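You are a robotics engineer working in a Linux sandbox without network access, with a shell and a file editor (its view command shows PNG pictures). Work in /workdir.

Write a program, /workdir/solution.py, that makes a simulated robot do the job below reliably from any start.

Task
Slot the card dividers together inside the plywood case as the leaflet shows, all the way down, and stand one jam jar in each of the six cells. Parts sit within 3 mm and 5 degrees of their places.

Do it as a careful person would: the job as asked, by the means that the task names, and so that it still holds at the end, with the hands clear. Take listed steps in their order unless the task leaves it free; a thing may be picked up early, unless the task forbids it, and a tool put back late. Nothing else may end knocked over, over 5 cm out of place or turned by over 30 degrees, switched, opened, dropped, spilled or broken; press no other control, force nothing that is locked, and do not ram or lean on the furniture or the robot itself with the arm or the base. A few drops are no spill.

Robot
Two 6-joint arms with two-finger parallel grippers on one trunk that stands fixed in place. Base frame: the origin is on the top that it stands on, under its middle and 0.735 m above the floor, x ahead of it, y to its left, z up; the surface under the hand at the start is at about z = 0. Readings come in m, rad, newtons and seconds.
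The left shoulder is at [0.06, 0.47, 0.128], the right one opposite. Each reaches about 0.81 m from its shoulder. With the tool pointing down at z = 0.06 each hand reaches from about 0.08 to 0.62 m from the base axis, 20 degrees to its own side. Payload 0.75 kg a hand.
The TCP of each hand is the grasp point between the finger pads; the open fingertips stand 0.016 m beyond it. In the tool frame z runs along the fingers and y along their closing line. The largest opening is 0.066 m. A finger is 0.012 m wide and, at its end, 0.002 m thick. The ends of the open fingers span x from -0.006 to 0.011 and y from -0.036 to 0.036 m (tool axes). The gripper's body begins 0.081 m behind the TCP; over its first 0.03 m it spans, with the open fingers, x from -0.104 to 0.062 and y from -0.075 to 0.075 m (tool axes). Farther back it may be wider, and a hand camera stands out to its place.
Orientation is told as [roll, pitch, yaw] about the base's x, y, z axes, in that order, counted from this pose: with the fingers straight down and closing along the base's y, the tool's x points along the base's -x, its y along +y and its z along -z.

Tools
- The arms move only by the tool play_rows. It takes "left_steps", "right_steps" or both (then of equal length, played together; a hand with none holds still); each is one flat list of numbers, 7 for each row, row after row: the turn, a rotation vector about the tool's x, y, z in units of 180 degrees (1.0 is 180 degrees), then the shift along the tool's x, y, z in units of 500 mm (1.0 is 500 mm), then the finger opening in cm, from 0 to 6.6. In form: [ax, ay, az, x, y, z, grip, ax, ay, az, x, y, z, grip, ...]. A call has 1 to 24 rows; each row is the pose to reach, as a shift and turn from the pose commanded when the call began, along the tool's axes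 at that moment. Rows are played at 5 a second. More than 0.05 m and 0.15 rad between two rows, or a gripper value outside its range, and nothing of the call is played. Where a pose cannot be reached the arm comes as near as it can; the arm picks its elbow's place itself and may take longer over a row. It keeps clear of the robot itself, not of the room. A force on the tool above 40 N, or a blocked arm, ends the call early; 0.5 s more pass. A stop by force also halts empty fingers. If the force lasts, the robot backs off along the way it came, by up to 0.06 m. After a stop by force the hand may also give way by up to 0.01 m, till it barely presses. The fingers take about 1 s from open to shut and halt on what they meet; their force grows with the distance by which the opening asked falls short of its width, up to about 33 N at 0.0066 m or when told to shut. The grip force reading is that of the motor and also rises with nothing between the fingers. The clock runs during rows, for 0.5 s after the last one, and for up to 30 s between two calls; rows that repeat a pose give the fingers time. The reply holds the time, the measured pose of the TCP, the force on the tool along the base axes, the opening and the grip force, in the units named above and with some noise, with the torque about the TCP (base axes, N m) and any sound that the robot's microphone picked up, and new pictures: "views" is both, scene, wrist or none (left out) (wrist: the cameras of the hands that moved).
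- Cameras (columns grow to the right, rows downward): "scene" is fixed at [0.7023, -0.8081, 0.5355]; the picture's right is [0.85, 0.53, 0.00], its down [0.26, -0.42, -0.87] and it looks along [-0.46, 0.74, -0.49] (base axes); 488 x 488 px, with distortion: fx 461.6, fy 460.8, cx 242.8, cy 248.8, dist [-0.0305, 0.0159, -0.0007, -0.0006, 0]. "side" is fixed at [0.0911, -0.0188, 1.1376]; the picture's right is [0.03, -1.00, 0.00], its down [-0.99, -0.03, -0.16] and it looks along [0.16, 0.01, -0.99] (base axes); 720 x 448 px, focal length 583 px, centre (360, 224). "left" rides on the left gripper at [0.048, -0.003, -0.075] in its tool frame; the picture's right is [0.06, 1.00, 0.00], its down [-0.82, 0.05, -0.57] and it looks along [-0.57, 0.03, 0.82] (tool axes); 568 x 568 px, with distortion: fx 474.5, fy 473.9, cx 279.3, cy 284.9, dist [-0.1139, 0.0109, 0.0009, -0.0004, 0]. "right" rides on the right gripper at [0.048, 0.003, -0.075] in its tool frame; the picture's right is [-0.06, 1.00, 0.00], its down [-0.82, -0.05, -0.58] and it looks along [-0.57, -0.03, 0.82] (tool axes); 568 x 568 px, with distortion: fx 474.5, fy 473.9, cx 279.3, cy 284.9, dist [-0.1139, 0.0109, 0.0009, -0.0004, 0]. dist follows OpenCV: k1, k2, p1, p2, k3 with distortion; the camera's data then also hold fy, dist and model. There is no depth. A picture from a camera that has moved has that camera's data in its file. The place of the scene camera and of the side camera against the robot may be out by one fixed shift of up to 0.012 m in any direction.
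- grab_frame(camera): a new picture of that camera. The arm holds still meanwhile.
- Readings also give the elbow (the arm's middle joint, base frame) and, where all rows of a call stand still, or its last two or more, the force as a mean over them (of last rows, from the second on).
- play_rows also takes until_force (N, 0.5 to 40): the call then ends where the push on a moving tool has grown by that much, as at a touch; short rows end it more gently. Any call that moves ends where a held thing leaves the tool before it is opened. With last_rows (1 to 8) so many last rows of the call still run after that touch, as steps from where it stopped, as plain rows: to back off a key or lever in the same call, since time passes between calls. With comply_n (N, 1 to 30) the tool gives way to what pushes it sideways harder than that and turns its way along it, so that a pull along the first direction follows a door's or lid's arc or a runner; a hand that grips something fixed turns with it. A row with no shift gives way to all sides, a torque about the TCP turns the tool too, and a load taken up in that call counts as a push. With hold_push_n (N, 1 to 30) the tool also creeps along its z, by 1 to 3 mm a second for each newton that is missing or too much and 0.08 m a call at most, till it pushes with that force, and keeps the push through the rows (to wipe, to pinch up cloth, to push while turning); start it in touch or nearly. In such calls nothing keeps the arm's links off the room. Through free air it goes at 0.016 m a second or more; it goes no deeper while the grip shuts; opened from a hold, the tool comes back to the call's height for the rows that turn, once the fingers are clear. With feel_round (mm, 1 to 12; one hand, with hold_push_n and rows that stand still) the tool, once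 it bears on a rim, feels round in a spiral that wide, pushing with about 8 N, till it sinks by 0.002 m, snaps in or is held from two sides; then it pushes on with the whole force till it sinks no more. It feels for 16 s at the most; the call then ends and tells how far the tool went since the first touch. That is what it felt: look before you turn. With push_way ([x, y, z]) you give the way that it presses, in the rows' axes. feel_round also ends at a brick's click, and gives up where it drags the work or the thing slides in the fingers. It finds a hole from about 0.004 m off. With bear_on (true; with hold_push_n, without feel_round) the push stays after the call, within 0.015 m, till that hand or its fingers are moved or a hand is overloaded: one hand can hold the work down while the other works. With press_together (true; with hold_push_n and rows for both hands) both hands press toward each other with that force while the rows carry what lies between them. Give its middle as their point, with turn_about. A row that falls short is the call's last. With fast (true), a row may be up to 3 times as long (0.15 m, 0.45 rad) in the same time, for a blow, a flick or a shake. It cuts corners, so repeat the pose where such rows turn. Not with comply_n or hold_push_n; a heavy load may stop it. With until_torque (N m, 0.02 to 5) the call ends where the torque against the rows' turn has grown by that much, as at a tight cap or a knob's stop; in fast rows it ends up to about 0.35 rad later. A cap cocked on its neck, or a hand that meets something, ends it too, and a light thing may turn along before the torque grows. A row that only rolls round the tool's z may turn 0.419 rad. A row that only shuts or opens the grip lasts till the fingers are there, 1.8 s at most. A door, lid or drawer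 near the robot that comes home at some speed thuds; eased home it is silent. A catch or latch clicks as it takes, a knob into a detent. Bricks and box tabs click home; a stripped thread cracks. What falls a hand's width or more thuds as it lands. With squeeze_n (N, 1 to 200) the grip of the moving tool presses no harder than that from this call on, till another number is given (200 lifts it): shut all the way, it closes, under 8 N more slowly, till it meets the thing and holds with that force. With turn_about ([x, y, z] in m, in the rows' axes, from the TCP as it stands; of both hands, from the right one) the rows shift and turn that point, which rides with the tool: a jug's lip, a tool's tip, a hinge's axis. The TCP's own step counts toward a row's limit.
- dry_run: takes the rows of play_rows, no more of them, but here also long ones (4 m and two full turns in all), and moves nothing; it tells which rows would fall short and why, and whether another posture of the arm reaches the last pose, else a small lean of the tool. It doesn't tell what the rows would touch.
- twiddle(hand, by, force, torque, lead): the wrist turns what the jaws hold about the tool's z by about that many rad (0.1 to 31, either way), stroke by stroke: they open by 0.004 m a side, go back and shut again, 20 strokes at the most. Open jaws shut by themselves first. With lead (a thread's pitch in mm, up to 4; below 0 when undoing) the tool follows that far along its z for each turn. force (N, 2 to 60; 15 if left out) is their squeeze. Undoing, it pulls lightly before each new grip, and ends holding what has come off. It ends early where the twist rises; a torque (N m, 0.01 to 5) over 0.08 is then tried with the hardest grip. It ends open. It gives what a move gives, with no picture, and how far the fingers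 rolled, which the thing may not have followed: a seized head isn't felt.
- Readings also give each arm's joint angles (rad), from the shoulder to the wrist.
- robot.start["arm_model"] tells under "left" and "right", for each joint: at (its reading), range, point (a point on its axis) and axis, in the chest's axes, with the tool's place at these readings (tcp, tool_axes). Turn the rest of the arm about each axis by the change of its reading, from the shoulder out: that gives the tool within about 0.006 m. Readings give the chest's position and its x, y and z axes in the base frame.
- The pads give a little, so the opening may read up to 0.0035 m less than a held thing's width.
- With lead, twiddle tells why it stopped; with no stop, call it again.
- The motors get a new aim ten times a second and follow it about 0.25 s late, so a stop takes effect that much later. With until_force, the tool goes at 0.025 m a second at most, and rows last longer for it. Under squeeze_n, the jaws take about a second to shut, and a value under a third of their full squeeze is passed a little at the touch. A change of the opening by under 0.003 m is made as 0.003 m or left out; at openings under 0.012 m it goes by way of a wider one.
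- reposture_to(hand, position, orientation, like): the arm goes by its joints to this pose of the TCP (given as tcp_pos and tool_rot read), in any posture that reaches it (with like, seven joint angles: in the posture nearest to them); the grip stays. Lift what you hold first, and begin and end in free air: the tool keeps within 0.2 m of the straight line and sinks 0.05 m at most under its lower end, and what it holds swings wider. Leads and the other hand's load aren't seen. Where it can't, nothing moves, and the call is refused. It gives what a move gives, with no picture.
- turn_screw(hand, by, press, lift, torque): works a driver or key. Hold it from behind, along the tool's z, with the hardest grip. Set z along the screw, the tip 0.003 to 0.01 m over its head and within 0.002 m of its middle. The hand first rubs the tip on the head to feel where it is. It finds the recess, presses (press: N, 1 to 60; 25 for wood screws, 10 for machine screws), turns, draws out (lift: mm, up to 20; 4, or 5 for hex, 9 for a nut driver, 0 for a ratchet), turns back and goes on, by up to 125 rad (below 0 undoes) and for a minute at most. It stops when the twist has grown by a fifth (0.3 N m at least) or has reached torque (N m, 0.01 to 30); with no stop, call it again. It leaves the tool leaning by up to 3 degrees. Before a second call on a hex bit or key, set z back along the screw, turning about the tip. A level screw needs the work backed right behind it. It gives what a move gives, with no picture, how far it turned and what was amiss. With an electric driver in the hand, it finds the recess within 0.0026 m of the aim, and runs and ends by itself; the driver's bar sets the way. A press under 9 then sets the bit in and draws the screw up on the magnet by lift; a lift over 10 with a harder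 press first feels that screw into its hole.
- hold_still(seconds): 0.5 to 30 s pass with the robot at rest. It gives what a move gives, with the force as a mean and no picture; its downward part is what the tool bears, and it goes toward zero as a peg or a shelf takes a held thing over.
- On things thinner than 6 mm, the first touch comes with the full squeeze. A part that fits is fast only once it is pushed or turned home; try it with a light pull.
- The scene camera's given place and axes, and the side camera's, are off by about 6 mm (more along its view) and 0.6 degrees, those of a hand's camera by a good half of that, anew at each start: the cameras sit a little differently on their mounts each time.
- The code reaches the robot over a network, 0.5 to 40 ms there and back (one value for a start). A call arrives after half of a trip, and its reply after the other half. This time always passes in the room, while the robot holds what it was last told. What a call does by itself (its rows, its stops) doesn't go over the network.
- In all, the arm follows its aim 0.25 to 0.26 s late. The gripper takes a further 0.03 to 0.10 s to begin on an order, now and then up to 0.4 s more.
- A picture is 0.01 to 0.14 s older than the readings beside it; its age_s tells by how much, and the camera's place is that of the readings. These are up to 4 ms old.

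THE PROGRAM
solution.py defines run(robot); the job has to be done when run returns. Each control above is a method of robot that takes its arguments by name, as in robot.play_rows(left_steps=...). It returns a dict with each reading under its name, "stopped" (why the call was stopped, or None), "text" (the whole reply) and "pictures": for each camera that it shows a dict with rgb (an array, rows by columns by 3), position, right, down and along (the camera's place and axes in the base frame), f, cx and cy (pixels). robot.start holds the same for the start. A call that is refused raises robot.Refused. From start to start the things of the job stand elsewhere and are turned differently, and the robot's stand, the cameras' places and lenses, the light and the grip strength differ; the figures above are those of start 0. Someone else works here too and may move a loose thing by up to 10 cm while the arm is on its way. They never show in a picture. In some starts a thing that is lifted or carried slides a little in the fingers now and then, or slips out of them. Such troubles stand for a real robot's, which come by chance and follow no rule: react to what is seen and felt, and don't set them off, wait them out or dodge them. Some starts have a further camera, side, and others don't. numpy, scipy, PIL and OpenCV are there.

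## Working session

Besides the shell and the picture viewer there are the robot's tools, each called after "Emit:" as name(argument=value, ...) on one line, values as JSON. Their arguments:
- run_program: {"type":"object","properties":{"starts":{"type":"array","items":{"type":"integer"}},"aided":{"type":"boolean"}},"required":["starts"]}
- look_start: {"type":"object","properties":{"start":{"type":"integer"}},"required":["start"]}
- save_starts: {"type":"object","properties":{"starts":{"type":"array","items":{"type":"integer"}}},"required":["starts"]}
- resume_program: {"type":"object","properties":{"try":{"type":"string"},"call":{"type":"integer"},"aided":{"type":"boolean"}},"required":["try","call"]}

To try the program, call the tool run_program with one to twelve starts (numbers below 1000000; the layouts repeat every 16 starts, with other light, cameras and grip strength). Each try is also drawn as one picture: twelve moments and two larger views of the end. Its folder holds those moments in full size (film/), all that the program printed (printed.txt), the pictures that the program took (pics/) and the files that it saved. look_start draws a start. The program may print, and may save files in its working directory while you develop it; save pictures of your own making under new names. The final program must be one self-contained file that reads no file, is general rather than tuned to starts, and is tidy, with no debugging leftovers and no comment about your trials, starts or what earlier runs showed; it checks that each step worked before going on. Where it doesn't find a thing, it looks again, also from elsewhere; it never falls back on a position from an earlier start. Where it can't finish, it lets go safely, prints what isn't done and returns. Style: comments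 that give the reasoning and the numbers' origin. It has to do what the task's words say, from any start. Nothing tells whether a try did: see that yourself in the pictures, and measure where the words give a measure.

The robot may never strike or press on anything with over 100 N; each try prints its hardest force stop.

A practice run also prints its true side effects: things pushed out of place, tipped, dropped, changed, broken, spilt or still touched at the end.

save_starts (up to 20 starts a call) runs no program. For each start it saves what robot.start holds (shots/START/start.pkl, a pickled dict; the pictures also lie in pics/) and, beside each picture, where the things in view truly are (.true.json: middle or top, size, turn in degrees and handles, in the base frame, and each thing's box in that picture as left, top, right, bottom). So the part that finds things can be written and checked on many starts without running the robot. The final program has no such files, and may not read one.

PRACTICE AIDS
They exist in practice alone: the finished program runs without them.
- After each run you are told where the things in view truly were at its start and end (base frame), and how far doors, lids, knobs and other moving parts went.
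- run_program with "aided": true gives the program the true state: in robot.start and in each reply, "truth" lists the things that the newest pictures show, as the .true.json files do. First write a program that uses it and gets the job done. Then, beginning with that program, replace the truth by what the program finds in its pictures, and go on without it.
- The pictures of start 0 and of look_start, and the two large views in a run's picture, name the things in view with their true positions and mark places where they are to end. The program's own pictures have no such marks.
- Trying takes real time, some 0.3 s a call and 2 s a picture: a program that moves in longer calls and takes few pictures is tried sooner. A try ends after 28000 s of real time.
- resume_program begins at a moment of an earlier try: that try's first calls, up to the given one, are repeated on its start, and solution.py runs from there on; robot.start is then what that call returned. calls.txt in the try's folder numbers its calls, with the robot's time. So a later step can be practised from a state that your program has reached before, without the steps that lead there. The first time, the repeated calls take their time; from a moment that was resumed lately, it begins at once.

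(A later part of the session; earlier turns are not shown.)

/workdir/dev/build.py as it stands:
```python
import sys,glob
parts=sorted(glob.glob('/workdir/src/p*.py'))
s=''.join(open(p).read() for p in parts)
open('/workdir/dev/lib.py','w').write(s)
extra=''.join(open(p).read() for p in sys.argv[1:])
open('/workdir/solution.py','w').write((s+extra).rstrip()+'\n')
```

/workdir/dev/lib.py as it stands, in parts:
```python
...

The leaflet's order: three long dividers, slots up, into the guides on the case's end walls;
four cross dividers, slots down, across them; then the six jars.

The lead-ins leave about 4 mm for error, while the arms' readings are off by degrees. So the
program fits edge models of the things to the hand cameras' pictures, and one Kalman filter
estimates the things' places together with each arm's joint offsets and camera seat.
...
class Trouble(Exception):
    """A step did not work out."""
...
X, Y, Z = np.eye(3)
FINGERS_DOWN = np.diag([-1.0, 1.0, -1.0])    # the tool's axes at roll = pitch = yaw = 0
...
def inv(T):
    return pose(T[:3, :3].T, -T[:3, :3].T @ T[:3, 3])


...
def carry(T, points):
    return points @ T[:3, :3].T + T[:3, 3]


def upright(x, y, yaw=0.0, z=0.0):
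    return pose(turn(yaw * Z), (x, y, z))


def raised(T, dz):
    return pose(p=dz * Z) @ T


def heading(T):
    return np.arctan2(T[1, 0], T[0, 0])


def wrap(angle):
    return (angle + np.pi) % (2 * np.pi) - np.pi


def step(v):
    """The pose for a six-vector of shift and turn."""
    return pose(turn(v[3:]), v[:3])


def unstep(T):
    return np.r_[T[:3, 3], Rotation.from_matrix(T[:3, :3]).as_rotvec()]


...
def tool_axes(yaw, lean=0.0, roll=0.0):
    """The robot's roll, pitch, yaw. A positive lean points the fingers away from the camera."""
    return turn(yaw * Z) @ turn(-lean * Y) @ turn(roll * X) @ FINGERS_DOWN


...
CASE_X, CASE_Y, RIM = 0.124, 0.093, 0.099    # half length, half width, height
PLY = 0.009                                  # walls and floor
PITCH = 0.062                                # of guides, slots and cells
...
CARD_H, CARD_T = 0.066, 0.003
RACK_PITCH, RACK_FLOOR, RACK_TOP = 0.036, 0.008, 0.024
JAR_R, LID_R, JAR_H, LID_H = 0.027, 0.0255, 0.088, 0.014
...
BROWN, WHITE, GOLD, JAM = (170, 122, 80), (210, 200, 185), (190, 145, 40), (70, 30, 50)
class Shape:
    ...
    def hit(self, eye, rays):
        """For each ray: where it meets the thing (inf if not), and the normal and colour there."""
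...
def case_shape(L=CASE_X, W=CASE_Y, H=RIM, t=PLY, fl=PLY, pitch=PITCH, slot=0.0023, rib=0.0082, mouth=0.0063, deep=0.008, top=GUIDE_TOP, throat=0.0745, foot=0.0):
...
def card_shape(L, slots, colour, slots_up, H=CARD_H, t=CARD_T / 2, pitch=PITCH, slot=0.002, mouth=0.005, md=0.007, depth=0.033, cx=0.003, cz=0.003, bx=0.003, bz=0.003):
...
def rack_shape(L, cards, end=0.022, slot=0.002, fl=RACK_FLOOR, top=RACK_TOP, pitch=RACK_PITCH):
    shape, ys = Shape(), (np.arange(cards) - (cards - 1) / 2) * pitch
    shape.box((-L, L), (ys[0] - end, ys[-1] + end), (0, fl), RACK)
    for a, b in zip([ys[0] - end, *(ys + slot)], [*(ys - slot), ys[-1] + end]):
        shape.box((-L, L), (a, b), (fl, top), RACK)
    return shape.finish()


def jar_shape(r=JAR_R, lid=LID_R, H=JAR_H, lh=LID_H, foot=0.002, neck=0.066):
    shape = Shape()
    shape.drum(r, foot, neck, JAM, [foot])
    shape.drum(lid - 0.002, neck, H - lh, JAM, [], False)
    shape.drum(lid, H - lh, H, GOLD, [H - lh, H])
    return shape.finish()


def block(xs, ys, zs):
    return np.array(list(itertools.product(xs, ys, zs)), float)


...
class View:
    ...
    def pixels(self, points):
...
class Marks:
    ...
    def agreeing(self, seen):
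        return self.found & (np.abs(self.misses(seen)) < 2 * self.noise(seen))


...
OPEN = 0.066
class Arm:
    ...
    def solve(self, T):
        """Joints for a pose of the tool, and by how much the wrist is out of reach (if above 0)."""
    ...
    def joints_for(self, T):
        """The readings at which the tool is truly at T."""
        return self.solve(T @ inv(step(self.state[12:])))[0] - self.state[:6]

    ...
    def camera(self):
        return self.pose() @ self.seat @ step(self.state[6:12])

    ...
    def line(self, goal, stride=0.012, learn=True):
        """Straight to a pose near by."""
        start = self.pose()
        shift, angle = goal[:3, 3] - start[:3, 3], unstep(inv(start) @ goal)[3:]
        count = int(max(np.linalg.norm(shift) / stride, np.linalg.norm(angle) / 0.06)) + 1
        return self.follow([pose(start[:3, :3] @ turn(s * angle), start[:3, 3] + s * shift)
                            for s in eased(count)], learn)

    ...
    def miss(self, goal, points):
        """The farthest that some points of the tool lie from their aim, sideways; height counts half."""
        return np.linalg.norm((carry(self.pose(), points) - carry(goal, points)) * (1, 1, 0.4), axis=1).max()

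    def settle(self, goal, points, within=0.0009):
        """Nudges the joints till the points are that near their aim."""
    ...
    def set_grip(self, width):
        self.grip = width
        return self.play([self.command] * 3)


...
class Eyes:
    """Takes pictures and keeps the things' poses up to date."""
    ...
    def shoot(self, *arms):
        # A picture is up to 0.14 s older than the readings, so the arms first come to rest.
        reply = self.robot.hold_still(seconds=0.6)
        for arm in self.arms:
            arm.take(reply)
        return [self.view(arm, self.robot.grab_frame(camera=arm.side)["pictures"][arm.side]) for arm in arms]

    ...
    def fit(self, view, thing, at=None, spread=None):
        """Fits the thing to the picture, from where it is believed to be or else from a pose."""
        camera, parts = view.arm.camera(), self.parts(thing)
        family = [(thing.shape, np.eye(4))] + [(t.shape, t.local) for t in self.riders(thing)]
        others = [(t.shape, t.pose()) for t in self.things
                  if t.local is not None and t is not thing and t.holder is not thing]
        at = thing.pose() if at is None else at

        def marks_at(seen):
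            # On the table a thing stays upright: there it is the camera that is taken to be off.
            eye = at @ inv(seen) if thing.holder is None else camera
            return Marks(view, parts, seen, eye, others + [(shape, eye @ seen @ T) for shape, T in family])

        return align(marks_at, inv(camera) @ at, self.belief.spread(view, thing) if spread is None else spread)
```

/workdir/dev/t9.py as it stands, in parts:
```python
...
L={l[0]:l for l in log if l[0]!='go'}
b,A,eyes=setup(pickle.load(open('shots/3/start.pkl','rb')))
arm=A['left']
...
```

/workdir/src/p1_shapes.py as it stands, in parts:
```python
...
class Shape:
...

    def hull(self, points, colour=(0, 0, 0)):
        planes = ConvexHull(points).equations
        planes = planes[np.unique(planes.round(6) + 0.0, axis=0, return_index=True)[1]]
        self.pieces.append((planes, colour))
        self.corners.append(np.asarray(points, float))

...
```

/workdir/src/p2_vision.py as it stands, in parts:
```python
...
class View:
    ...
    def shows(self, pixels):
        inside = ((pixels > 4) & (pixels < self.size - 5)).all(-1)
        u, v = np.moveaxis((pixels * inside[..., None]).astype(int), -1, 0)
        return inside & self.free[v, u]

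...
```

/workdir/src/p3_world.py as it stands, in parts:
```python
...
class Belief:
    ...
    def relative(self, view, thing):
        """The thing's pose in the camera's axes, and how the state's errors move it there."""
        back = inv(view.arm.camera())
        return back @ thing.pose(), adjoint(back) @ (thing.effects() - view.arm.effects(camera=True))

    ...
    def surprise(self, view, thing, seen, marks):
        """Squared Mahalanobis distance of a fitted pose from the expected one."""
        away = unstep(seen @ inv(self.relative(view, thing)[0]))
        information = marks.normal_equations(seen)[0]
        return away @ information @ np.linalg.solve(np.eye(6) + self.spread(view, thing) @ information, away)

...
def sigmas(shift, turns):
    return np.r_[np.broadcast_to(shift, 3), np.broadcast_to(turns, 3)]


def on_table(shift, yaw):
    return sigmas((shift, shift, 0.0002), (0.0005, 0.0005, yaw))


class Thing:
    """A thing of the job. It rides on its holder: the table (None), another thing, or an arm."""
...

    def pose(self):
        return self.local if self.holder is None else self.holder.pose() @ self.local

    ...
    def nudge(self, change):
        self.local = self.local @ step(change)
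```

View /workdir/start0/pics/000_side.png

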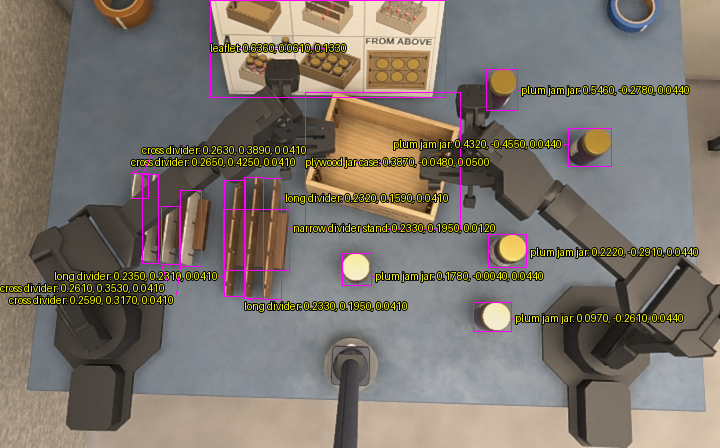

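```bash
cd /workdir && cat > src/p7_plan.py <<'E'
# ---------------------------------------------------------------- choosing how to hold a thing

CARRY = RIM + 0.02    # a carried thing's underside; nothing of the job stands higher than the rim


def grips(thing):
    """(cost, the tool's pose in the thing's axes), cheapest first. Leaning the hand in the plane
    between the fingers adds up to 0.13 m of reach; a deep grip near the middle holds best."""
    if thing.round:    # by the lid, so that the fingertips stay above the dividers
        spots = [(0, (0, 0, JAR_H - 0.006), 0.01)]
    else:
        xs = [x for x in np.arange(-5, 6) * PITCH / 4
              if np.isfinite(thing.shape.hit(np.array([x + np.sign(x) * 0.012, 1, CARD_H - 0.004]), -Y[None])[0])
              and np.isfinite(thing.shape.hit(np.array([x, 1, CARD_H - 0.004]), -Y[None])[0])]
        spots = [(12 * abs(x) + 40 * (0.024 - deep), (x, 0, CARD_H), deep) for x in xs for deep in (0.016, 0.024)]
    ways = [(cost + abs(lean) + 3 * lean ** 2, pose(tool_axes(0, lean), at) @ pose(p=(deep - TIP) * Z))
            for cost, at, deep in spots for lean in np.arange(-5, 6) * 0.14]
    return sorted(ways, key=lambda way: way[0])


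def openings(thing):
    """For taking and for letting go. Below 12 mm the gripper would go by way of a wider opening."""
    return (OPEN, 2 * LID_R + 0.008) if thing.round else (0.024, 0.0125)


class Planner:
    def __init__(self, room):
        self.room = room

    def fingers_fit(self, arm, thing, spot, grip, opening):
        """Clearance of the hand while it holds the thing at a spot. It widens upward, so this
        holds for the way straight up from there too."""
        parts = arm.parts(arm.joints_for(spot @ grip), opening)
        own = thing.pose() if thing.holder not in self.room.arms else None
        others = [(shape, T) for shape, T in self.room.standing() if own is None or not np.allclose(T, own)]
        return min(gap(parts[:2], others, 0.012), gap(parts[2:4], others + [(thing.shape, spot)], 0.02) - 0.008)

    def access(self, arm, thing, spot, grip, opening, drop=0.0):
        """The cheapest (cost, spot turned to suit, height of letting go) for a grip, if any."""
        best = (np.inf, None, None)
        for yaw in np.arange(0, 6.28, np.pi / 18 if thing.round else np.pi):
            turned = spot @ upright(0, 0, yaw)
            low = turned @ grip
            spare = min(arm.spare(low), arm.spare(raised(low, CARRY - spot[2, 3])))
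            cost = 25 * max(0.025 - spare, 0) + 0.08 * abs(arm.solve(low)[0][5])
            for rise in np.arange(0, drop + 1e-4, 0.003):
                if spare < 0.002 or cost + 15 * rise > best[0]:
                    break
                free = self.fingers_fit(arm, thing, raised(turned, rise), grip, opening)
                if free > 0.002:
                    total = cost + 15 * rise + 120 * max(0.007 - free, 0)
                    best = min(best, (total, turned, rise), key=lambda way: way[0])
        return best

    def direct(self, thing, seat, drop):
        """The cheapest (cost, arm, grip, source) for one hand to do it all."""
        best = (np.inf, None, None, None)
        for (cost, grip), arm in itertools.product(grips(thing), self.room.arms):
            if cost < best[0]:
                put = self.access(arm, thing, seat, grip, openings(thing)[1], drop)[0]
                if cost + put < best[0]:
                    take, source, _ = self.access(arm, thing, thing.pose(), grip, openings(thing)[0])
                    best = min(best, (cost + put + take, arm, grip, source), key=lambda way: way[0])
        return best


E
cat > src/p8_job.py <<'E'
# ---------------------------------------------------------------- the job

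class Job:
    def __init__(self, robot):
        room = self.room = Room(robot)
        self.eyes, self.planner, self.belief = Eyes(room), Planner(room), room.belief

        def add(name, shape, marks_needed):
            room.things.append(Thing(room.belief, name, shape, marks_needed))
            return room.things[-1]

        self.case = add("case", case_shape(), 50)
        self.racks = [add("narrow rack", rack_shape(0.055, 3), 40), add("wide rack", rack_shape(0.05, 4), 40)]
        self.longs = [add("long divider", card_shape(0.114, 4, BROWN, True), 15) for _ in range(3)]
        self.crosses = [add("cross divider", card_shape(0.082, 3, WHITE, False), 15) for _ in range(4)]
        self.jars = [add("jar", jar_shape(), 15) for _ in range(6)]
        for rack, cards in zip(self.racks, (self.longs, self.crosses)):
            for i, card in enumerate(cards):
                groove = upright(0, (i - (len(cards) - 1) / 2) * RACK_PITCH, z=RACK_FLOOR)
                card.put(rack, groove, sigmas((0.001, 0.0004, 0.0002), (0.01, 0.002, 0.003)))

    # -- finding things

    def overviews(self):
        """Pictures from high up over all of the table in reach, then again from other sides."""
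        spots = [(0.33, 0.03), (0.33, -0.03), (0.33, 0.38), (0.4, -0.27), (0.14, -0.2), (0.13, 0.17),
                 (0.5, 0.15), (0.52, -0.1), (0.42, -0.48), (0.42, 0.55)]
        for aside, (x, y) in itertools.product((0, 0.9, -0.9), spots):
            arm = self.room.left if y > 0 else self.room.right
            yaw = np.arctan2(y - arm.shoulder[1], x - arm.shoulder[0]) + aside
            for lean in np.arange(-0.2, 0.6, 0.1):
                goal = self.eyes.gaze(arm, np.array([x, y, 0.08]), 0.38, yaw, lean)
                if arm.spare(goal) > 0.01:
                    self.room.go(arm, goal)
                    yield self.eyes.shoot(arm)[0], (x, y)
                    break

    def find(self, things):
        for view, middle in self.overviews():
            for thing in things:
                if thing.local is None:
                    self.eyes.search(view, thing, middle, 0.22)
            if all(thing.local is not None for thing in things):
                return

    def calibrate(self, arm):
        """Pictures of the case from all round tell the joints' offsets and the camera's seat."""
        good = 0
        for _ in range(16):
            self.eyes.take_stand(arm, [self.case], anew=True, toll=0.3)
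            view = self.eyes.shoot(arm)[0]
            good += bool(self.eyes.track(view, self.case))
            if good == 8:
                return
        raise Trouble(f"the {arm.side} hand's camera can't make out the case")

    # -- taking and placing

    def take(self, arm, thing, grip, source):
        base = thing.holder or thing
        turned = inv(thing.pose()) @ source
        arm.grip = OPEN
        self.room.go(arm, raised(source, 0.07) @ grip)
        for rise in (0.04, 0.0):
            view = self.eyes.shoot(arm)[0]
            if not self.eyes.track(view, base):
                raise Trouble(f"the {base.name} isn't where it was")
            if not rise:
                arm.grip = openings(thing)[0]
            goal = raised(thing.pose() @ turned, rise) @ grip
            arm.line(goal)
        arm.settle(goal, block((0,), (0,), (TIP, -0.03)))
        arm.set_grip(0.0)
        local = inv(arm.pose()) @ thing.pose() @ turned
        thing.put(arm, inv(grip), sigmas((0.002, 0.0007, 0.002), (0.015, 0.02, 0.008)))
        arm.load = thing
        print("took", unstep(grip @ local) * 1000, arm.width, arm.squeeze)
        arm.line(raised(goal, 0.025), 0.006)
        arm.line(raised(goal, CARRY - source[2, 3]), 0.015)

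    def place(self, arm, seat, drop):
        thing, eyes = arm.load, self.eyes
        _, spot, rise = self.planner.access(arm, thing, self.case.pose() @ seat, inv(thing.local), openings(thing)[1], drop)
        seat = inv(self.case.pose()) @ spot
        points = lambda: carry(thing.local, block(*zip(thing.shape.low, thing.shape.high)))
        at = lambda height: raised(self.case.pose() @ seat, height) @ inv(thing.local)
        self.room.go(arm, at(CARRY - PLY))
        eyes.take_stand(arm.other, [thing, self.case], arm.parts(arm.joints_for(at(rise))))
        entry = CARD_H if thing.round else RIM - PLY
        for height in (entry + 0.008, entry + 0.004):
            view = eyes.shoot(arm.other)[0]
            eyes.track(view, self.case), eyes.track(view, thing)
            arm.line(at(height))
            arm.settle(at(height), points())
            print("hover miss", arm.miss(at(height), points()) * 1000)
        for height in np.linspace(entry, rise, int((entry - rise) / 0.012) + 2)[1:]:
            arm.line(at(height), 0.005)
            print("down", round(height * 1000), unstep(inv(at(height) @ thing.local) @ thing.pose()) * 1000)
        view = eyes.shoot(arm.other)[0]
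        eyes.track(view, self.case), eyes.track(view, thing)
        print("before release", unstep(inv(at(height) @ thing.local) @ thing.pose()) * 1000)
        arm.set_grip(openings(thing)[1])
        arm.load = None
        thing.put(self.case, seat, sigmas((0.001, 0.001, 0.003), (0.02, 0.02, 0.01)))
        arm.line(raised(arm.pose(), 0.06))
        view = eyes.shoot(arm.other)[0]
        eyes.track(view, self.case), eyes.track(view, thing)
        print("seated", unstep(inv(seat) @ thing.local) * 1000)

    def survey(self):
        self.find([self.case])
        for arm in self.room.arms:
            self.calibrate(arm)
        self.find(self.racks + self.jars)


E
python3 - <<'E'
s=open('/workdir/src/p5_room.py').read()
s=s.replace('''        return self.fixtures + [(t.shape, t.pose()) for t in self.things
                                if t.local is not None and t.holder not in self.arms]''','''        return self.fixtures + [(t.shape, t.pose()) for t in self.things if t.known() and t.holder not in self.arms]''')
open('/workdir/src/p5_room.py','w').write(s)
s=open('/workdir/src/p6_eyes.py').read()
s=s.replace("if t.local is not None and t is not thing","if t.known() and t is not thing")
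s=s.replace('''            fit = self.fit(view, thing)
            if fit and len''','''            taken = gap([(thing.shape, raised(thing.local, 0.01))], others) < -0.006
            fit = None if taken else self.fit(view, thing)
            if fit and len''')
s=s.replace('''        before, fits = (thing.holder, thing.local), []
''','''        before, fits = (thing.holder, thing.local), []
        thing.put(None, None, np.zeros(6))
        others = self.room.standing()
''')
open('/workdir/src/p6_eyes.py','w').write(s)
s=open('/workdir/src/p3_world.py').read()
s=s.replace('''    def pose(self):
        return self.local if''','''    def known(self):
        return self.local is not None and (not isinstance(self.holder, Thing) or self.holder.known())

    def pose(self):
        return self.local if''')
s=s.replace('''        self.local = self.local @ step(change)''','''        if self.local is not None:
            self.local = self.local @ step(change)''')
open('/workdir/src/p3_world.py','w').write(s)
E
cat > dev/dbg.py <<'E'

# ======== development hooks
import pickle, time, traceback, os
np.set_printoptions(linewidth=200, suppress=True, precision=1)
DBG = dict(n=0, shots=[], job=None, truth=None, calls=[], save=True, t0=time.time())
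def snapshot(job):
    r = job.room; who = lambda h: None if h is None else h.side if isinstance(h, Arm) else r.things.index(h)
    return dict(cov=r.belief.covariance.astype(np.float64), blocks=[(who(o), b.start, b.stop) for o, b in r.belief.blocks.items()],
                arms={a.side: dict(state=a.state.copy(), joints=a.joints.copy(), read=a.read.copy(), width=a.width, seat=a.seat, load=who(a.load), grip=a.grip) for a in r.arms},
                things=[(who(t.holder), None if t.local is None else t.local.copy()) for t in r.things])
class Spy:
    def __init__(s, robot): s.r = robot; s.start = robot.start; s.Refused = robot.Refused
    def __getattr__(s, name):
        def call(**kw):
            d = getattr(s.r, name)(**kw); DBG['ncall'] = DBG.get('ncall', 0) + 1
            if d.get('truth') and d.get('pictures'): DBG['truth'] = d['truth']
            if 'time_s' in d: DBG['time'] = d['time_s']
            odd = [l for l in d.get('text', '').split('\n') if name != 'grab_frame' and not l.startswith(('time_s', 'left_', 'right_', 'chest', 'left joints', 'right joints'))]
            if odd: print('  ![%d %s]' % (DBG['ncall'], name), ' | '.join(odd)[:300])
            DBG['calls'].append((name, kw, {k: v for k, v in d.items() if k not in ('pictures', 'truth', 'text')}))
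            return d
        return call
_view = Eyes.view
def view_(self, arm, picture):
    v = _view(self, arm, picture)
    if DBG['job'] is not None:
        DBG['n'] += 1; v.n = DBG['n']
        if DBG['save']:
            pic = {k: x for k, x in picture.items() if k != 'rgb'}
            pickle.dump(dict(side=arm.side, pic=pic, png=cv2.imencode('.png', picture['rgb'])[1], snap=snapshot(DBG['job']), truth=DBG['truth'], call=DBG.get('ncall')), open('v%03d.pkl' % v.n, 'wb'))
    return v
Eyes.view = view_
_track = Eyes.track
def track_(self, view, thing, *a, **k):
    f = self.fit(view, thing); before = thing.local.copy(); rel = self.belief.relative(view.arm, thing)[0]
    s = f and self.belief.surprise(view.arm, thing, f)
    ok = _track(self, view, thing, *a, **k)
    print('  v%d %s track %s: %s' % (view.n, view.arm.side[0], thing.name, ok), f and 'n %d q %.2f s %.0f' % (len(f.marks), f.quality, s), f and unstep(inv(rel) @ f.seen) * 1000)
    return ok
Eyes.track = track_
_search = Eyes.search
def search_(self, view, thing, *a, **k):
    t = time.time(); ok = _search(self, view, thing, *a, **k)
    if ok: print('  v%d %s found %s' % (view.n, view.arm.side[0], thing.name), thing.pose()[:3, 3] * 1000, '%.1f' % np.degrees(heading(thing.pose())), '%.1fs' % (time.time() - t))
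    return ok
Eyes.search = search_
def start_job(robot):
    job = DBG['job'] = Job(Spy(robot)); pickle.dump({k: v for k, v in robot.start.items() if k != 'truth'}, open('start.pkl', 'wb')); return job
def end_job():
    pickle.dump(DBG['calls'], open('calls.pkl', 'wb')); print('robot time', DBG.get('time'), 'calls', DBG.get('ncall'), 'pictures', DBG['n'], 'real %.0f' % (time.time() - DBG['t0']))
E
cat > dev/e1.py <<'E'
def run(robot):
    job = start_job(robot)
    try:
        job.survey()
        for a in job.room.arms: print(a.side, np.degrees(a.state[:6]), a.state[6:9] * 1000, np.degrees(a.state[9:12]))
        print('case', job.case.pose()[:3, 3] * 1000, np.degrees(heading(job.case.pose())))
        for card, y in zip(job.longs, (0, 1, -1)):
            seat = upright(0, y * PITCH, z=PLY)
            cost, arm, grip, source = job.planner.direct(card, job.case.pose() @ seat, 0.033)
            print('plan', cost, arm and arm.side, grip is not None and unstep(inv(pose(FINGERS_DOWN)) @ grip) * 1000)
            if arm is None: continue
            job.take(arm, card, grip, source)
            job.place(arm, seat, 0.033)
    except Exception:
        print(traceback.format_exc())
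    end_job()
E
python3 dev/build.py dev/dbg.py dev/e1.py && cat > dev/util.py <<'E'
import sys,pickle,time,glob,json; sys.path.insert(0,'/workdir/dev')
from lib import *
np.set_printoptions(linewidth=200,suppress=True,precision=2)
class Fake:
    def __init__(s,start): s.start=start
def rundir(r):
    return sorted(glob.glob(f'/workdir/runs/{r}*'))[0]
_jobs={}
def load(run,n):
    d=rundir(run)
    if d not in _jobs: _jobs[d]=Job(Fake(pickle.load(open(d+'/start.pkl','rb'))))
    job=_jobs[d]; r=job.room; v=pickle.load(open(d+'/v%03d.pkl'%n,'rb')); s=v['snap']
    who=lambda h: None if h is None else getattr(r,h) if isinstance(h,str) else r.things[h]
    r.belief.covariance=s['cov'].copy(); r.belief.blocks={who(o):slice(a,b) for o,a,b in s['blocks']}
    for a in r.arms:
        for k,x in s['arms'][a.side].items(): setattr(a,k,who(x) if k=='load' else x)
    for t,(h,l) in zip(r.things,s['things']): t.holder,t.local=who(h),l
    view=job.eyes.view(who(v['side']),dict(v['pic'],rgb=cv2.imdecode(v['png'],1))); view.truth=v['truth']; view.n=n
    return job,view
def draw(view,fits=(),sc=1.5,label='',wire=(),mask=True):
    im=view.rgb.copy()
    if mask: im[~view.free]=im[~view.free]//4*3+np.array([0,0,40],np.uint8)
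    im=cv2.resize(im,None,fx=sc,fy=sc,interpolation=cv2.INTER_CUBIC)
    P=lambda u: tuple(np.rint(((u+.5)*sc-.5)*8).astype(int).tolist())
    for f in fits:
        if f is None: continue
        seen,m=f.seen,f.marks
        for u,o,g in zip(view.pixels(carry(seen,m.points)),m.found,m.agreeing(seen)):
            cv2.circle(im,P(u),int(6*sc),(0,255,0) if g else (255,255,0) if o else (255,0,0),-1,cv2.LINE_AA,3)
    back=inv(view.arm.camera())
    for shape,T in wire:
        p=carry(back@T,shape.skin); p=p[p[:,2]>.02]
        for u in view.pixels(p): cv2.circle(im,P(u),int(5*sc),(0,255,255),-1,cv2.LINE_AA,3)
    im=np.ascontiguousarray(np.rot90(im,2)); cv2.putText(im,label,(5,20),0,0.6,(255,0,255),2); return im
def sheet(ims,k,path='/workdir/dev/v.png'):
    ims=list(ims)
    while len(ims)%k: ims.append(ims[0]*0)
    cv2.imwrite(path,np.vstack([np.hstack(ims[i:i+k]) for i in range(0,len(ims),k)])[...,::-1])
E
cat > dev/t11.py <<'E'
from util import *
for st in range(16):
    start=pickle.load(open(f'shots/{st}/start.pkl','rb')); 
    tr=[t for f in glob.glob(f'shots/{st}/pics/*.true.json') for t in json.load(open(f))['things'] if 'case' in t['name']][0]
    for side in('left','right'):
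        job=Job(Fake(start)); arm=getattr(job.room,side); v=job.eyes.view(arm,start['pictures'][side]); t=time.time()
        ok=job.eyes.search(v,job.case,(.33,0),.22)
        if ok: print(st,side,(job.case.pose()[:2,3]-tr['centre'][:2])*1000,np.degrees(wrap(2*(heading(job.case.pose())-np.radians(tr['yaw'])))/2).round(1),'%.1f'%(time.time()-t))
t=time.time(); job.case.put(None,upright(.35,0,0),on_table(.01,.03))
job.room.go=lambda *a: None
job.eyes.take_stand(job.room.left,[job.case],anew=True); print('stand',time.time()-t)
E
python3 dev/t11.py
```

```text
0 left [-10.85  -7.99] -1.9 1.2
0 right [2.84 0.25] -1.1 1.2
1 left [-4.48 -7.49] 0.6 1.2
1 right [-12.61   5.59] 4.1 1.1
2 right [18.83 11.19] 1.2 1.2
3 left [ 35.77 -24.11] 88.8 1.1
4 left [10.07  1.19] 2.0 1.1
5 left [-4.71  7.24] -1.0 1.2
5 right [ 6.74 10.72] 3.6 1.1
6 left [-2.15 -8.61] -1.8 1.1
8 left [ 2.15 -2.26] -0.8 1.0
9 left [ 49.29 -24.05] -87.5 1.1
9 right [25.73 20.89] 88.8 1.1
10 right [2.16 1.81] -3.2 1.1
11 left [-3.68  1.54] -2.7 1.1
12 left [ -8.37 -10.45] -2.6 1.0
12 right [-7.93  1.07] -1.9 1.1
13 left [-2.22  2.59] -2.7 1.1
13 right [ 7.41 -5.65] -3.7 1.0
14 right [-2.13 -1.36] -0.6 1.0
15 right [ -3.42 -13.21] -4.2 1.1
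stand 0.27755212783813477/workdir/dev/lib.py:365: RuntimeWarning: divide by zero encountered in log
  contrast = np.log(ahead / behind)
/workdir/dev/lib.py:368: RuntimeWarning: invalid value encountered in multiply
  contrast -= bright * (np.abs(bright) < 0.23)
```

```bash
cd /workdir && sed -i 's/colour=(0, 0, 0)/colour=BLACK/' src/p1_shapes.py && sed -i 's/^BROWN, WHITE, GOLD, JAM = \(.*\)$/BROWN, WHITE, GOLD, JAM = \1\nBLACK = (45, 45, 45)/' src/p1_shapes.py && python3 - <<'E'
s=open('/workdir/src/p6_eyes.py').read()
s=s.replace('''            fit = None if taken else self.fit(view, thing)
''','''            # One corner alone would fit a box turned by a quarter as well.
            shown = view.shows(view.pixels(carry(inv(view.arm.camera()) @ thing.local, thing.shape.skin))).mean()
            fit = None if taken or shown < 0.75 else self.fit(view, thing)
''')
open('/workdir/src/p6_eyes.py','w').write(s)
E
python3 dev/build.py dev/dbg.py dev/e1.py && python3 dev/t11.py | awk '{print}' | tr '\n' ';'
```

```text
stand 0.3123035430908203;
```

Emit:
run_program(starts=[3,8], aided=true)

```text
start 3: the program ran to its end; ended at 232 s after 119 calls; force stops 1, the hardest at 43 N; side effects: jc long is still touched; picture: runs/006_start3/film.png
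truly, at the start (base frame, m): plywood jar case middle [0.232, 0.098, 0.05], turned 12.0 degrees; long divider middle [0.299, 0.347, 0.041], turned -27.0 degrees; long divider middle [0.283, 0.315, 0.041], turned -27.0 degrees; long divider middle [0.267, 0.283, 0.041], turned -27.0 degrees; cross divider middle [0.306, 0.586, 0.041], turned 5.0 degrees; cross divider middle [0.309, 0.551, 0.041], turned 5.0 degrees; cross divider middle [0.312, 0.515, 0.041], turned 5.0 degrees; cross divider middle [0.315, 0.479, 0.041], turned 5.0 degrees; plum jam jar middle [0.167, -0.09, 0.044], turned -28.0 degrees; plum jam jar middle [0.105, -0.234, 0.044], turned -156.0 degrees; plum jam jar middle [0.37, -0.329, 0.044], turned 176.0 degrees; plum jam jar middle [0.284, -0.193, 0.044], turned 158.0 degrees; plum jam jar middle [0.429, 0.142, 0.044], turned -103.0 degrees; plum jam jar middle [0.356, -0.086, 0.044], turned -129.0 degrees; narrow divider stand middle [0.283, 0.315, 0.012], turned -117.0 degrees; masking tape roll middle [0.7, -0.42, 0.012], turned -65.0 degrees
truly, at the end (base frame, m): plywood jar case middle [0.232, 0.098, 0.05], turned 12.0 degrees; long divider middle [0.299, 0.347, 0.041], turned -27.0 degrees; long divider middle [0.283, 0.315, 0.041], turned -27.0 degrees; long divider middle [0.231, 0.095, 0.112], turned 11.0 degrees; cross divider middle [0.306, 0.586, 0.041], turned 5.0 degrees; cross divider middle [0.309, 0.551, 0.041], turned 5.0 degrees; cross divider middle [0.312, 0.515, 0.041], turned 5.0 degrees; cross divider middle [0.315, 0.479, 0.041], turned 5.0 degrees; plum jam jar middle [0.167, -0.09, 0.044], turned -28.0 degrees; plum jam jar middle [0.105, -0.234, 0.044], turned -156.0 degrees; plum jam jar middle [0.37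, -0.329, 0.044], turned 176.0 degrees; plum jam jar middle [0.284, -0.193, 0.044], turned 158.0 degrees; plum jam jar middle [0.429, 0.142, 0.044], turned -103.0 degrees; plum jam jar middle [0.356, -0.086, 0.044], turned -129.0 degrees; narrow divider stand middle [0.283, 0.315, 0.012], turned -117.0 degrees; leaflet middle [0.601, 0.184, 0.133], turned -88.0 degrees
-0.0 0.1s
  v22 r found jar [167.9 -89.4  -0. ] 0.0 0.1s
  v22 r found jar [167.9 -89.3  -0. ] -0.3 0.1s
  v22 r found jar [167.9 -89.2  -0. ] -0.2 0.2s
  v22 r found jar [167.9 -89.2  -0. ] -0.1 0.2s
  v23 l found narrow rack [278.4 316.6   0.1] -25.7 1.1s
left [ 1.5 -0.2 -0.4 -2.2  2.2 -0.9] [ 0.1 -1.3 -6.4] [ 0.2 -0.  -0. ]
right [ 0.6  0.   0.1 -0.3 -1.4 -1.8] [-2.   2.3 -5.6] [0.  0.1 0.1]
case [231.   97.8  -0.1] 12.931942891425358
plan 0.6542749393605294 left [  0.   0. -58.   0.   0.   0.]
  v24 l track narrow rack: True n 531 q 0.84 s 7 [ 1.2 -0.2  1.2  0.5 -1.   1.1]
  v25 l track narrow rack: True n 540 q 0.86 s 3 [ 0.   0.4  0.2  0.2 -0.4  1. ]
took [ 1.8  0.2  1.3 -2.1 -5.9 -5.5] 0.0019 26.5
  v26 r track case: True n 282 q 0.82 s 0 [ 0.3 -0.   0.1  0.6 -0.1 -0.6]
  v26 r track long divider: False n 118 q 0.55 s 2 [ 2.6  0.1  1.4 -5.3 -0.9  0.9]
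hover miss 0.7062022468306801
  v27 r track case: True n 271 q 0.81 s 0 [-0.  -0.   0.1  0.5  0.   0. ]
  v27 r track long divider: False n 125 q 0.45 s 2 [ 2.3  0.1  1.3 -4.8  0.2  1.6]
hover miss 1.2551654177856344
down 79 [-2.5 -0.2  1.8  2.5  0.   0.3]
down 68 [-5.2 -0.8  1.6 -1.4  1.8 -5.4]
down 56 [ -5.2  -2.4  12.3 -22.6   4.2  -6.3]
  ![119 play_rows] stops so far: 1, the hardest at 43 N | stopped in row 9 (left hand): the force on the tool passed its limit at 43 N (the readings are from after the stop); the commanded pose is now the measured one
Traceback (most recent call last):
  File "solution.py", line 1266, in run
    job.place(arm, seat, 0.033)
    ~~~~~~~~~^^^^^^^^^^^^^^^^^^
  File "solution.py", line 1184, in place
    arm.line(at(height), 0.005)
    ~~~~~~~~^^^^^^^^^^^^^^^^^^^
  File "solution.py", line 774, in line
    self.follow([self.joints_for(pose(start[:3, :3] @ turn(s * angle), start[:3, 3] + s * shift))
    ~~~~~~~~~~~^^^^^^^^^^^^^^^^^^^^^^^^^^^^^^^^^^^^^^^^^^^^^^^^^^^^^^^^^^^^^^^^^^^^^^^^^^^^^^^^^^
  File "solution.py", line 761, in follow
    self.play(commands + commands[-1:])
    ~~~~~~~~~^^^^^^^^^^^^^^^^^^^^^^^^^^
  File "solution.py", line 750, in play
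    raise Trouble(f"the {self.side} arm stopped: {reply['stopped'] or 'short of its aim'}")
<run_path>.Trouble: the left arm stopped: stopped in row 9 (left hand): the force on the tool passed its limit at 43 N (the readings are from after the stop); the commanded pose is now the measured one

robot time 231.7 calls 119 pictures 27 real 211

start 8: the program ran to its end; ended at 175 s after 97 calls; force stops 0; side effects: none; picture: runs/006_start8/film.png
truly, at the start (base frame, m): plywood jar case middle [0.285, 0.114, 0.05], turned 169.0 degrees; long divider middle [0.266, 0.368, 0.041], turned -5.0 degrees; long divider middle [0.263, 0.333, 0.041], turned -5.0 degrees; long divider middle [0.26, 0.297, 0.041], turned -5.0 degrees; cross divider middle [0.386, 0.554, 0.041], turned -11.0 degrees; cross divider middle [0.379, 0.519, 0.041], turned -11.0 degrees; cross divider middle [0.372, 0.483, 0.041], turned -11.0 degrees; cross divider middle [0.365, 0.448, 0.041], turned -11.0 degrees; plum jam jar middle [0.329, -0.059, 0.044], turned -75.0 degrees; plum jam jar middle [0.395, -0.29, 0.044], turned -94.0 degrees; plum jam jar middle [0.145, -0.191, 0.044], turned -87.0 degrees; plum jam jar middle [0.431, -0.058, 0.044], turned 144.0 degrees; plum jam jar middle [0.156, -0.113, 0.044], turned 95.0 degrees; plum jam jar middle [0.264, -0.159, 0.044], turned -143.0 degrees; narrow divider stand middle [0.263, 0.333, 0.012], turned -95.0 degrees; wide divider stand middle [0.376, 0.501, 0.012], turned -101.0 degrees
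truly, at the end (base frame, m): plywood jar case middle [0.285, 0.114, 0.05], turned 169.0 degrees; long divider middle [0.266, 0.368, 0.041], turned -5.0 degrees; long divider middle [0.263, 0.333, 0.041], turned -5.0 degrees; long divider middle [0.26, 0.297, 0.041], turned -5.0 degrees; cross divider middle [0.386, 0.554, 0.041], turned -11.0 degrees; cross divider middle [0.379, 0.519, 0.041], turned -11.0 degrees; cross divider middle [0.372, 0.483, 0.041], turned -11.0 degrees; cross divider middle [0.365, 0.448, 0.041], turned -11.0 degrees; plum jam jar middle [0.329, -0.059, 0.044], turned -75.0 degrees; plum jam jar middle [0.395, -0.29, 0.044], turned -94.0 degrees; plum jam jar middle [0.145, -0.191, 0.044], turned -87.0 degrees; plum jam jar middle [0.431, -0.058, 0.044], turned 144.0 degrees; plum jam jar middle [0.156, -0.113, 0.044], turned 95.0 degrees; plum jam jar middle [0.264, -0.159, 0.044], turned -143.0 degrees; narrow divider stand middle [0.263, 0.333, 0.012], turned -95.0 degrees
  v12 r found case [306.9 109.2   0. ] -14.6 1.2s
  v13 l track case: False n 509 q 0.08 s 3 [-16.2  -7.   -2.5  30.    0.9 -38.5]
  v14 l track case: False n 390 q 0.24 s 4 [-10.3   1.1 -12.   41.9  44.6 -14.5]
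  v15 l track case: False n 482 q 0.27 s 2 [ -2.   -2.9  -4.  -20.8  34.4  47.7]
  v16 l track case: False n 347 q 0.43 s 5 [ -3.1  23.5   2.1  64.7  64.8 -23.2]
  v17 l track case: False n 396 q 0.28 s 5 [ -7.3  16.4   3.2  39.4  77.7 -53.4]
  v18 l track case: False n 344 q 0.36 s 6 [-11.3  23.2  -2.4  24.9  85.3 -41.6]
  v19 l track case: False n 359 q 0.56 s 4 [-6.8 23.7  0.8 61.  55.9 10.2]
  v20 l track case: False n 528 q 0.30 s 6 [-13.9  13.7  17.5  -8.  -28.6  33.4]
  v21 l track case: False n 452 q 0.41 s 7 [ -3.2  10.7 -11.  -30.8  31.9  56.5]
  v22 l track case: False n 430 q 0.22 s 10 [-13.8 -17.1 -25.7   8.3  73.9 -35.4]
  v23 l track case: False n 394 q 0.24 s 9 [   1.   -12.4    5.1  -37.5   -8.5 -134.4]
  v24 l track case: False n 416 q 0.16 s 4 [ -2.2  15.4  -0.2  69.5 -59.9  -0.7]
  v25 l track case: False n 560 q 0.21 s 8 [ -9.7  -9.7  11.    3.7  40.6 124.6]
  v26 l track case: False n 582 q 0.09 s 0 [  0.6  -8.2   0.1 -23.8   7.8 -16.4]
  v27 l track case: False n 404 q 0.13 s 1 [  3.8   5.6  -0.9  38.2 -23.3 -24. ]
  v28 l track case: True n 419 q 0.61 s 3 [  0.8  23.7   5.3  58.2 -17.3  53.7]
Traceback (most recent call last):
  File "solution.py", line 1257, in run
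    job.survey()
    ~~~~~~~~~~^^
  File "solution.py", line 1200, in survey
    self.calibrate(arm)
    ~~~~~~~~~~~~~~^^^^^
  File "solution.py", line 1142, in calibrate
    raise Trouble(f"the {arm.side} hand's camera can't make out the case")
<run_path>.Trouble: the left hand's camera can't make out the case

robot time 175.0 calls 97 pictures 28 real 153
```

```bash
cd /workdir && head -c 6000 runs/006_start3/printed.txt; echo ------; head -20 runs/006_start8/printed.txt; cat > dev/sv.py <<'E'
from util import *
# usage: sv.py run n[:thing,thing] ... ; env SC, K, W (wire)
import os
ims=[]
for a in sys.argv[2:]:
    n,*names=a.split(':'); job,v=load(sys.argv[1],int(n)); r=job.room
    ts=[]
    for nm in (names[0].split(',') if names else []):
        if nm=='held': ts+=[x.load for x in r.arms if x.load]
        elif nm.isdigit(): ts.append(r.things[int(nm)])
        elif nm=='all': ts+=[t for t in r.things if t.known()]
    fs=[job.eyes.fit(v,t) for t in ts]
    wire=(v.arm.other.parts()+v.arm.parts()[:2]) if os.environ.get('W') else ()
    ims.append(draw(v,fs,float(os.environ.get('SC',1.2)),'%s%s '%(v.arm.side[0],n)+' '.join('%.2f'%f.quality for f in fs if f),wire,not os.environ.get('W')))
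sheet(ims,min(len(ims),int(os.environ.get('K',3))))
E
SC=1.5 K=2 python3 dev/sv.py 006_start3 24:1 25:1 26:0,held 27:0,held
```

```text
  v1 l found case [219.   89.1  -0. ] 10.7 1.1s
  v2 l track case: True n 313 q 0.94 s 5 [ 4.6  5.7 -3.3 14.6 -6.6  5.9]
  v3 l track case: True n 440 q 0.80 s 10 [-0.9  4.8  0.1 -3.1 -9.2  0.7]
  v4 l track case: True n 493 q 0.89 s 7 [ 1.3 -1.3  1.3 -3.1 -2.4  0.7]
  v5 l track case: True n 587 q 0.88 s 10 [ 0.8 -0.3  0.6  8.2 -2.9  2.1]
  v6 l track case: True n 383 q 0.94 s 11 [ 1.8 -1.5  2.2 -3.9 -2.5  1. ]
  v7 l track case: True n 502 q 0.82 s 4 [ 0.9 -0.  -0.1 -0.  -3.4  2.2]
  v8 l track case: True n 606 q 0.93 s 1 [-0.3  0.4 -0.   1.1 -1.   0.1]
  v9 l track case: True n 359 q 0.68 s 3 [ 0.1  0.3  0.3  0.6 -4.  -0.7]
  v10 r track case: True n 344 q 0.88 s 2 [ 12.4  -2.   -9.9  -8.5  27.9 -11.7]
  v11 r track case: True n 330 q 0.89 s 1 [-0.5 -1.4  1.4  1.1 -0.5  1. ]
  v12 r track case: True n 554 q 0.89 s 6 [ -1.5  -3.5   1.5 -11.3  -3.6  -2.3]
  v13 r track case: True n 382 q 0.82 s 2 [-0.5  0.2 -0.5 -1.4  0.1  1.8]
  v14 r track case: True n 439 q 0.91 s 1 [-0.1 -0.1  0.3  0.7 -0.  -1.8]
  v15 r track case: True n 375 q 0.91 s 1 [-0.1 -0.5 -0.1 -1.2  1.   0.9]
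  v16 r track case: True n 362 q 0.93 s 2 [-0.   0.7 -0.   2.5  0.2  0.4]
  v17 r track case: True n 436 q 0.93 s 1 [-0.2 -0.4  0.2 -1.9  0.6 -0.1]
  v20 l found wide rack [303.9 532.6   0.1] -174.1 1.0s
  v22 r found jar [167.5 -90.1  -0. ] 9.1 0.1s
  v22 r found jar [167.9 -89.5  -0. ] -0.0 0.1s
  v22 r found jar [167.9 -89.4  -0. ] 0.0 0.1s
  v22 r found jar [167.9 -89.3  -0. ] -0.3 0.1s
  v22 r found jar [167.9 -89.2  -0. ] -0.2 0.2s
  v22 r found jar [167.9 -89.2  -0. ] -0.1 0.2s
  v23 l found narrow rack [278.4 316.6   0.1] -25.7 1.1s
left [ 1.5 -0.2 -0.4 -2.2  2.2 -0.9] [ 0.1 -1.3 -6.4] [ 0.2 -0.  -0. ]
right [ 0.6  0.   0.1 -0.3 -1.4 -1.8] [-2.   2.3 -5.6] [0.  0.1 0.1]
case [231.   97.8  -0.1] 12.931942891425358
plan 0.6542749393605294 left [  0.   0. -58.   0.   0.   0.]
  v24 l track narrow rack: True n 531 q 0.84 s 7 [ 1.2 -0.2  1.2  0.5 -1.   1.1]
  v25 l track narrow rack: True n 540 q 0.86 s 3 [ 0.   0.4  0.2  0.2 -0.4  1. ]
took [ 1.8  0.2  1.3 -2.1 -5.9 -5.5] 0.0019 26.5
  v26 r track case: True n 282 q 0.82 s 0 [ 0.3 -0.   0.1  0.6 -0.1 -0.6]
  v26 r track long divider: False n 118 q 0.55 s 2 [ 2.6  0.1  1.4 -5.3 -0.9  0.9]
hover miss 0.7062022468306801
  v27 r track case: True n 271 q 0.81 s 0 [-0.  -0.   0.1  0.5  0.   0. ]
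  v27 r track long divider: False n 125 q 0.45 s 2 [ 2.3  0.1  1.3 -4.8  0.2  1.6]
hover miss 1.2551654177856344
down 79 [-2.5 -0.2  1.8  2.5  0.   0.3]
down 68 [-5.2 -0.8  1.6 -1.4  1.8 -5.4]
down 56 [ -5.2  -2.4  12.3 -22.6   4.2  -6.3]
  ![119 play_rows] stops so far: 1, the hardest at 43 N | stopped in row 9 (left hand): the force on the tool passed its limit at 43 N (the readings are from after the stop); the commanded pose is now the measured one
Traceback (most recent call last):
  File "solution.py", line 1266, in run
    job.place(arm, seat, 0.033)
    ~~~~~~~~~^^^^^^^^^^^^^^^^^^
  File "solution.py", line 1184, in place
    arm.line(at(height), 0.005)
    ~~~~~~~~^^^^^^^^^^^^^^^^^^^
  File "solution.py", line 774, in line
    self.follow([self.joints_for(pose(start[:3, :3] @ turn(s * angle), start[:3, 3] + s * shift))
    ~~~~~~~~~~~^^^^^^^^^^^^^^^^^^^^^^^^^^^^^^^^^^^^^^^^^^^^^^^^^^^^^^^^^^^^^^^^^^^^^^^^^^^^^^^^^^
  File "solution.py", line 761, in follow
    self.play(commands + commands[-1:])
    ~~~~~~~~~^^^^^^^^^^^^^^^^^^^^^^^^^^
  File "solution.py", line 750, in play
    raise Trouble(f"the {self.side} arm stopped: {reply['stopped'] or 'short of its aim'}")
<run_path>.Trouble: the left arm stopped: stopped in row 9 (left hand): the force on the tool passed its limit at 43 N (the readings are from after the stop); the commanded pose is now the measured one

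robot time 231.7 calls 119 pictures 27 real 211
------
  v12 r found case [306.9 109.2   0. ] -14.6 1.2s
  v13 l track case: False n 509 q 0.08 s 3 [-16.2  -7.   -2.5  30.    0.9 -38.5]
  v14 l track case: False n 390 q 0.24 s 4 [-10.3   1.1 -12.   41.9  44.6 -14.5]
  v15 l track case: False n 482 q 0.27 s 2 [ -2.   -2.9  -4.  -20.8  34.4  47.7]
  v16 l track case: False n 347 q 0.43 s 5 [ -3.1  23.5   2.1  64.7  64.8 -23.2]
  v17 l track case: False n 396 q 0.28 s 5 [ -7.3  16.4   3.2  39.4  77.7 -53.4]
  v18 l track case: False n 344 q 0.36 s 6 [-11.3  23.2  -2.4  24.9  85.3 -41.6]
  v19 l track case: False n 359 q 0.56 s 4 [-6.8 23.7  0.8 61.  55.9 10.2]
  v20 l track case: False n 528 q 0.30 s 6 [-13.9  13.7  17.5  -8.  -28.6  33.4]
  v21 l track case: False n 452 q 0.41 s 7 [ -3.2  10.7 -11.  -30.8  31.9  56.5]
  v22 l track case: False n 430 q 0.22 s 10 [-13.8 -17.1 -25.7   8.3  73.9 -35.4]
  v23 l track case: False n 394 q 0.24 s 9 [   1.   -12.4    5.1  -37.5   -8.5 -134.4]
  v24 l track case: False n 416 q 0.16 s 4 [ -2.2  15.4  -0.2  69.5 -59.9  -0.7]
  v25 l track case: False n 560 q 0.21 s 8 [ -9.7  -9.7  11.    3.7  40.6 124.6]
  v26 l track case: False n 582 q 0.09 s 0 [  0.6  -8.2   0.1 -23.8   7.8 -16.4]
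  v27 l track case: False n 404 q 0.13 s 1 [  3.8   5.6  -0.9  38.2 -23.3 -24. ]
  v28 l track case: True n 419 q 0.61 s 3 [  0.8  23.7   5.3  58.2 -17.3  53.7]
Traceback (most recent call last):
  File "solution.py", line 1257, in run
    job.survey()
```

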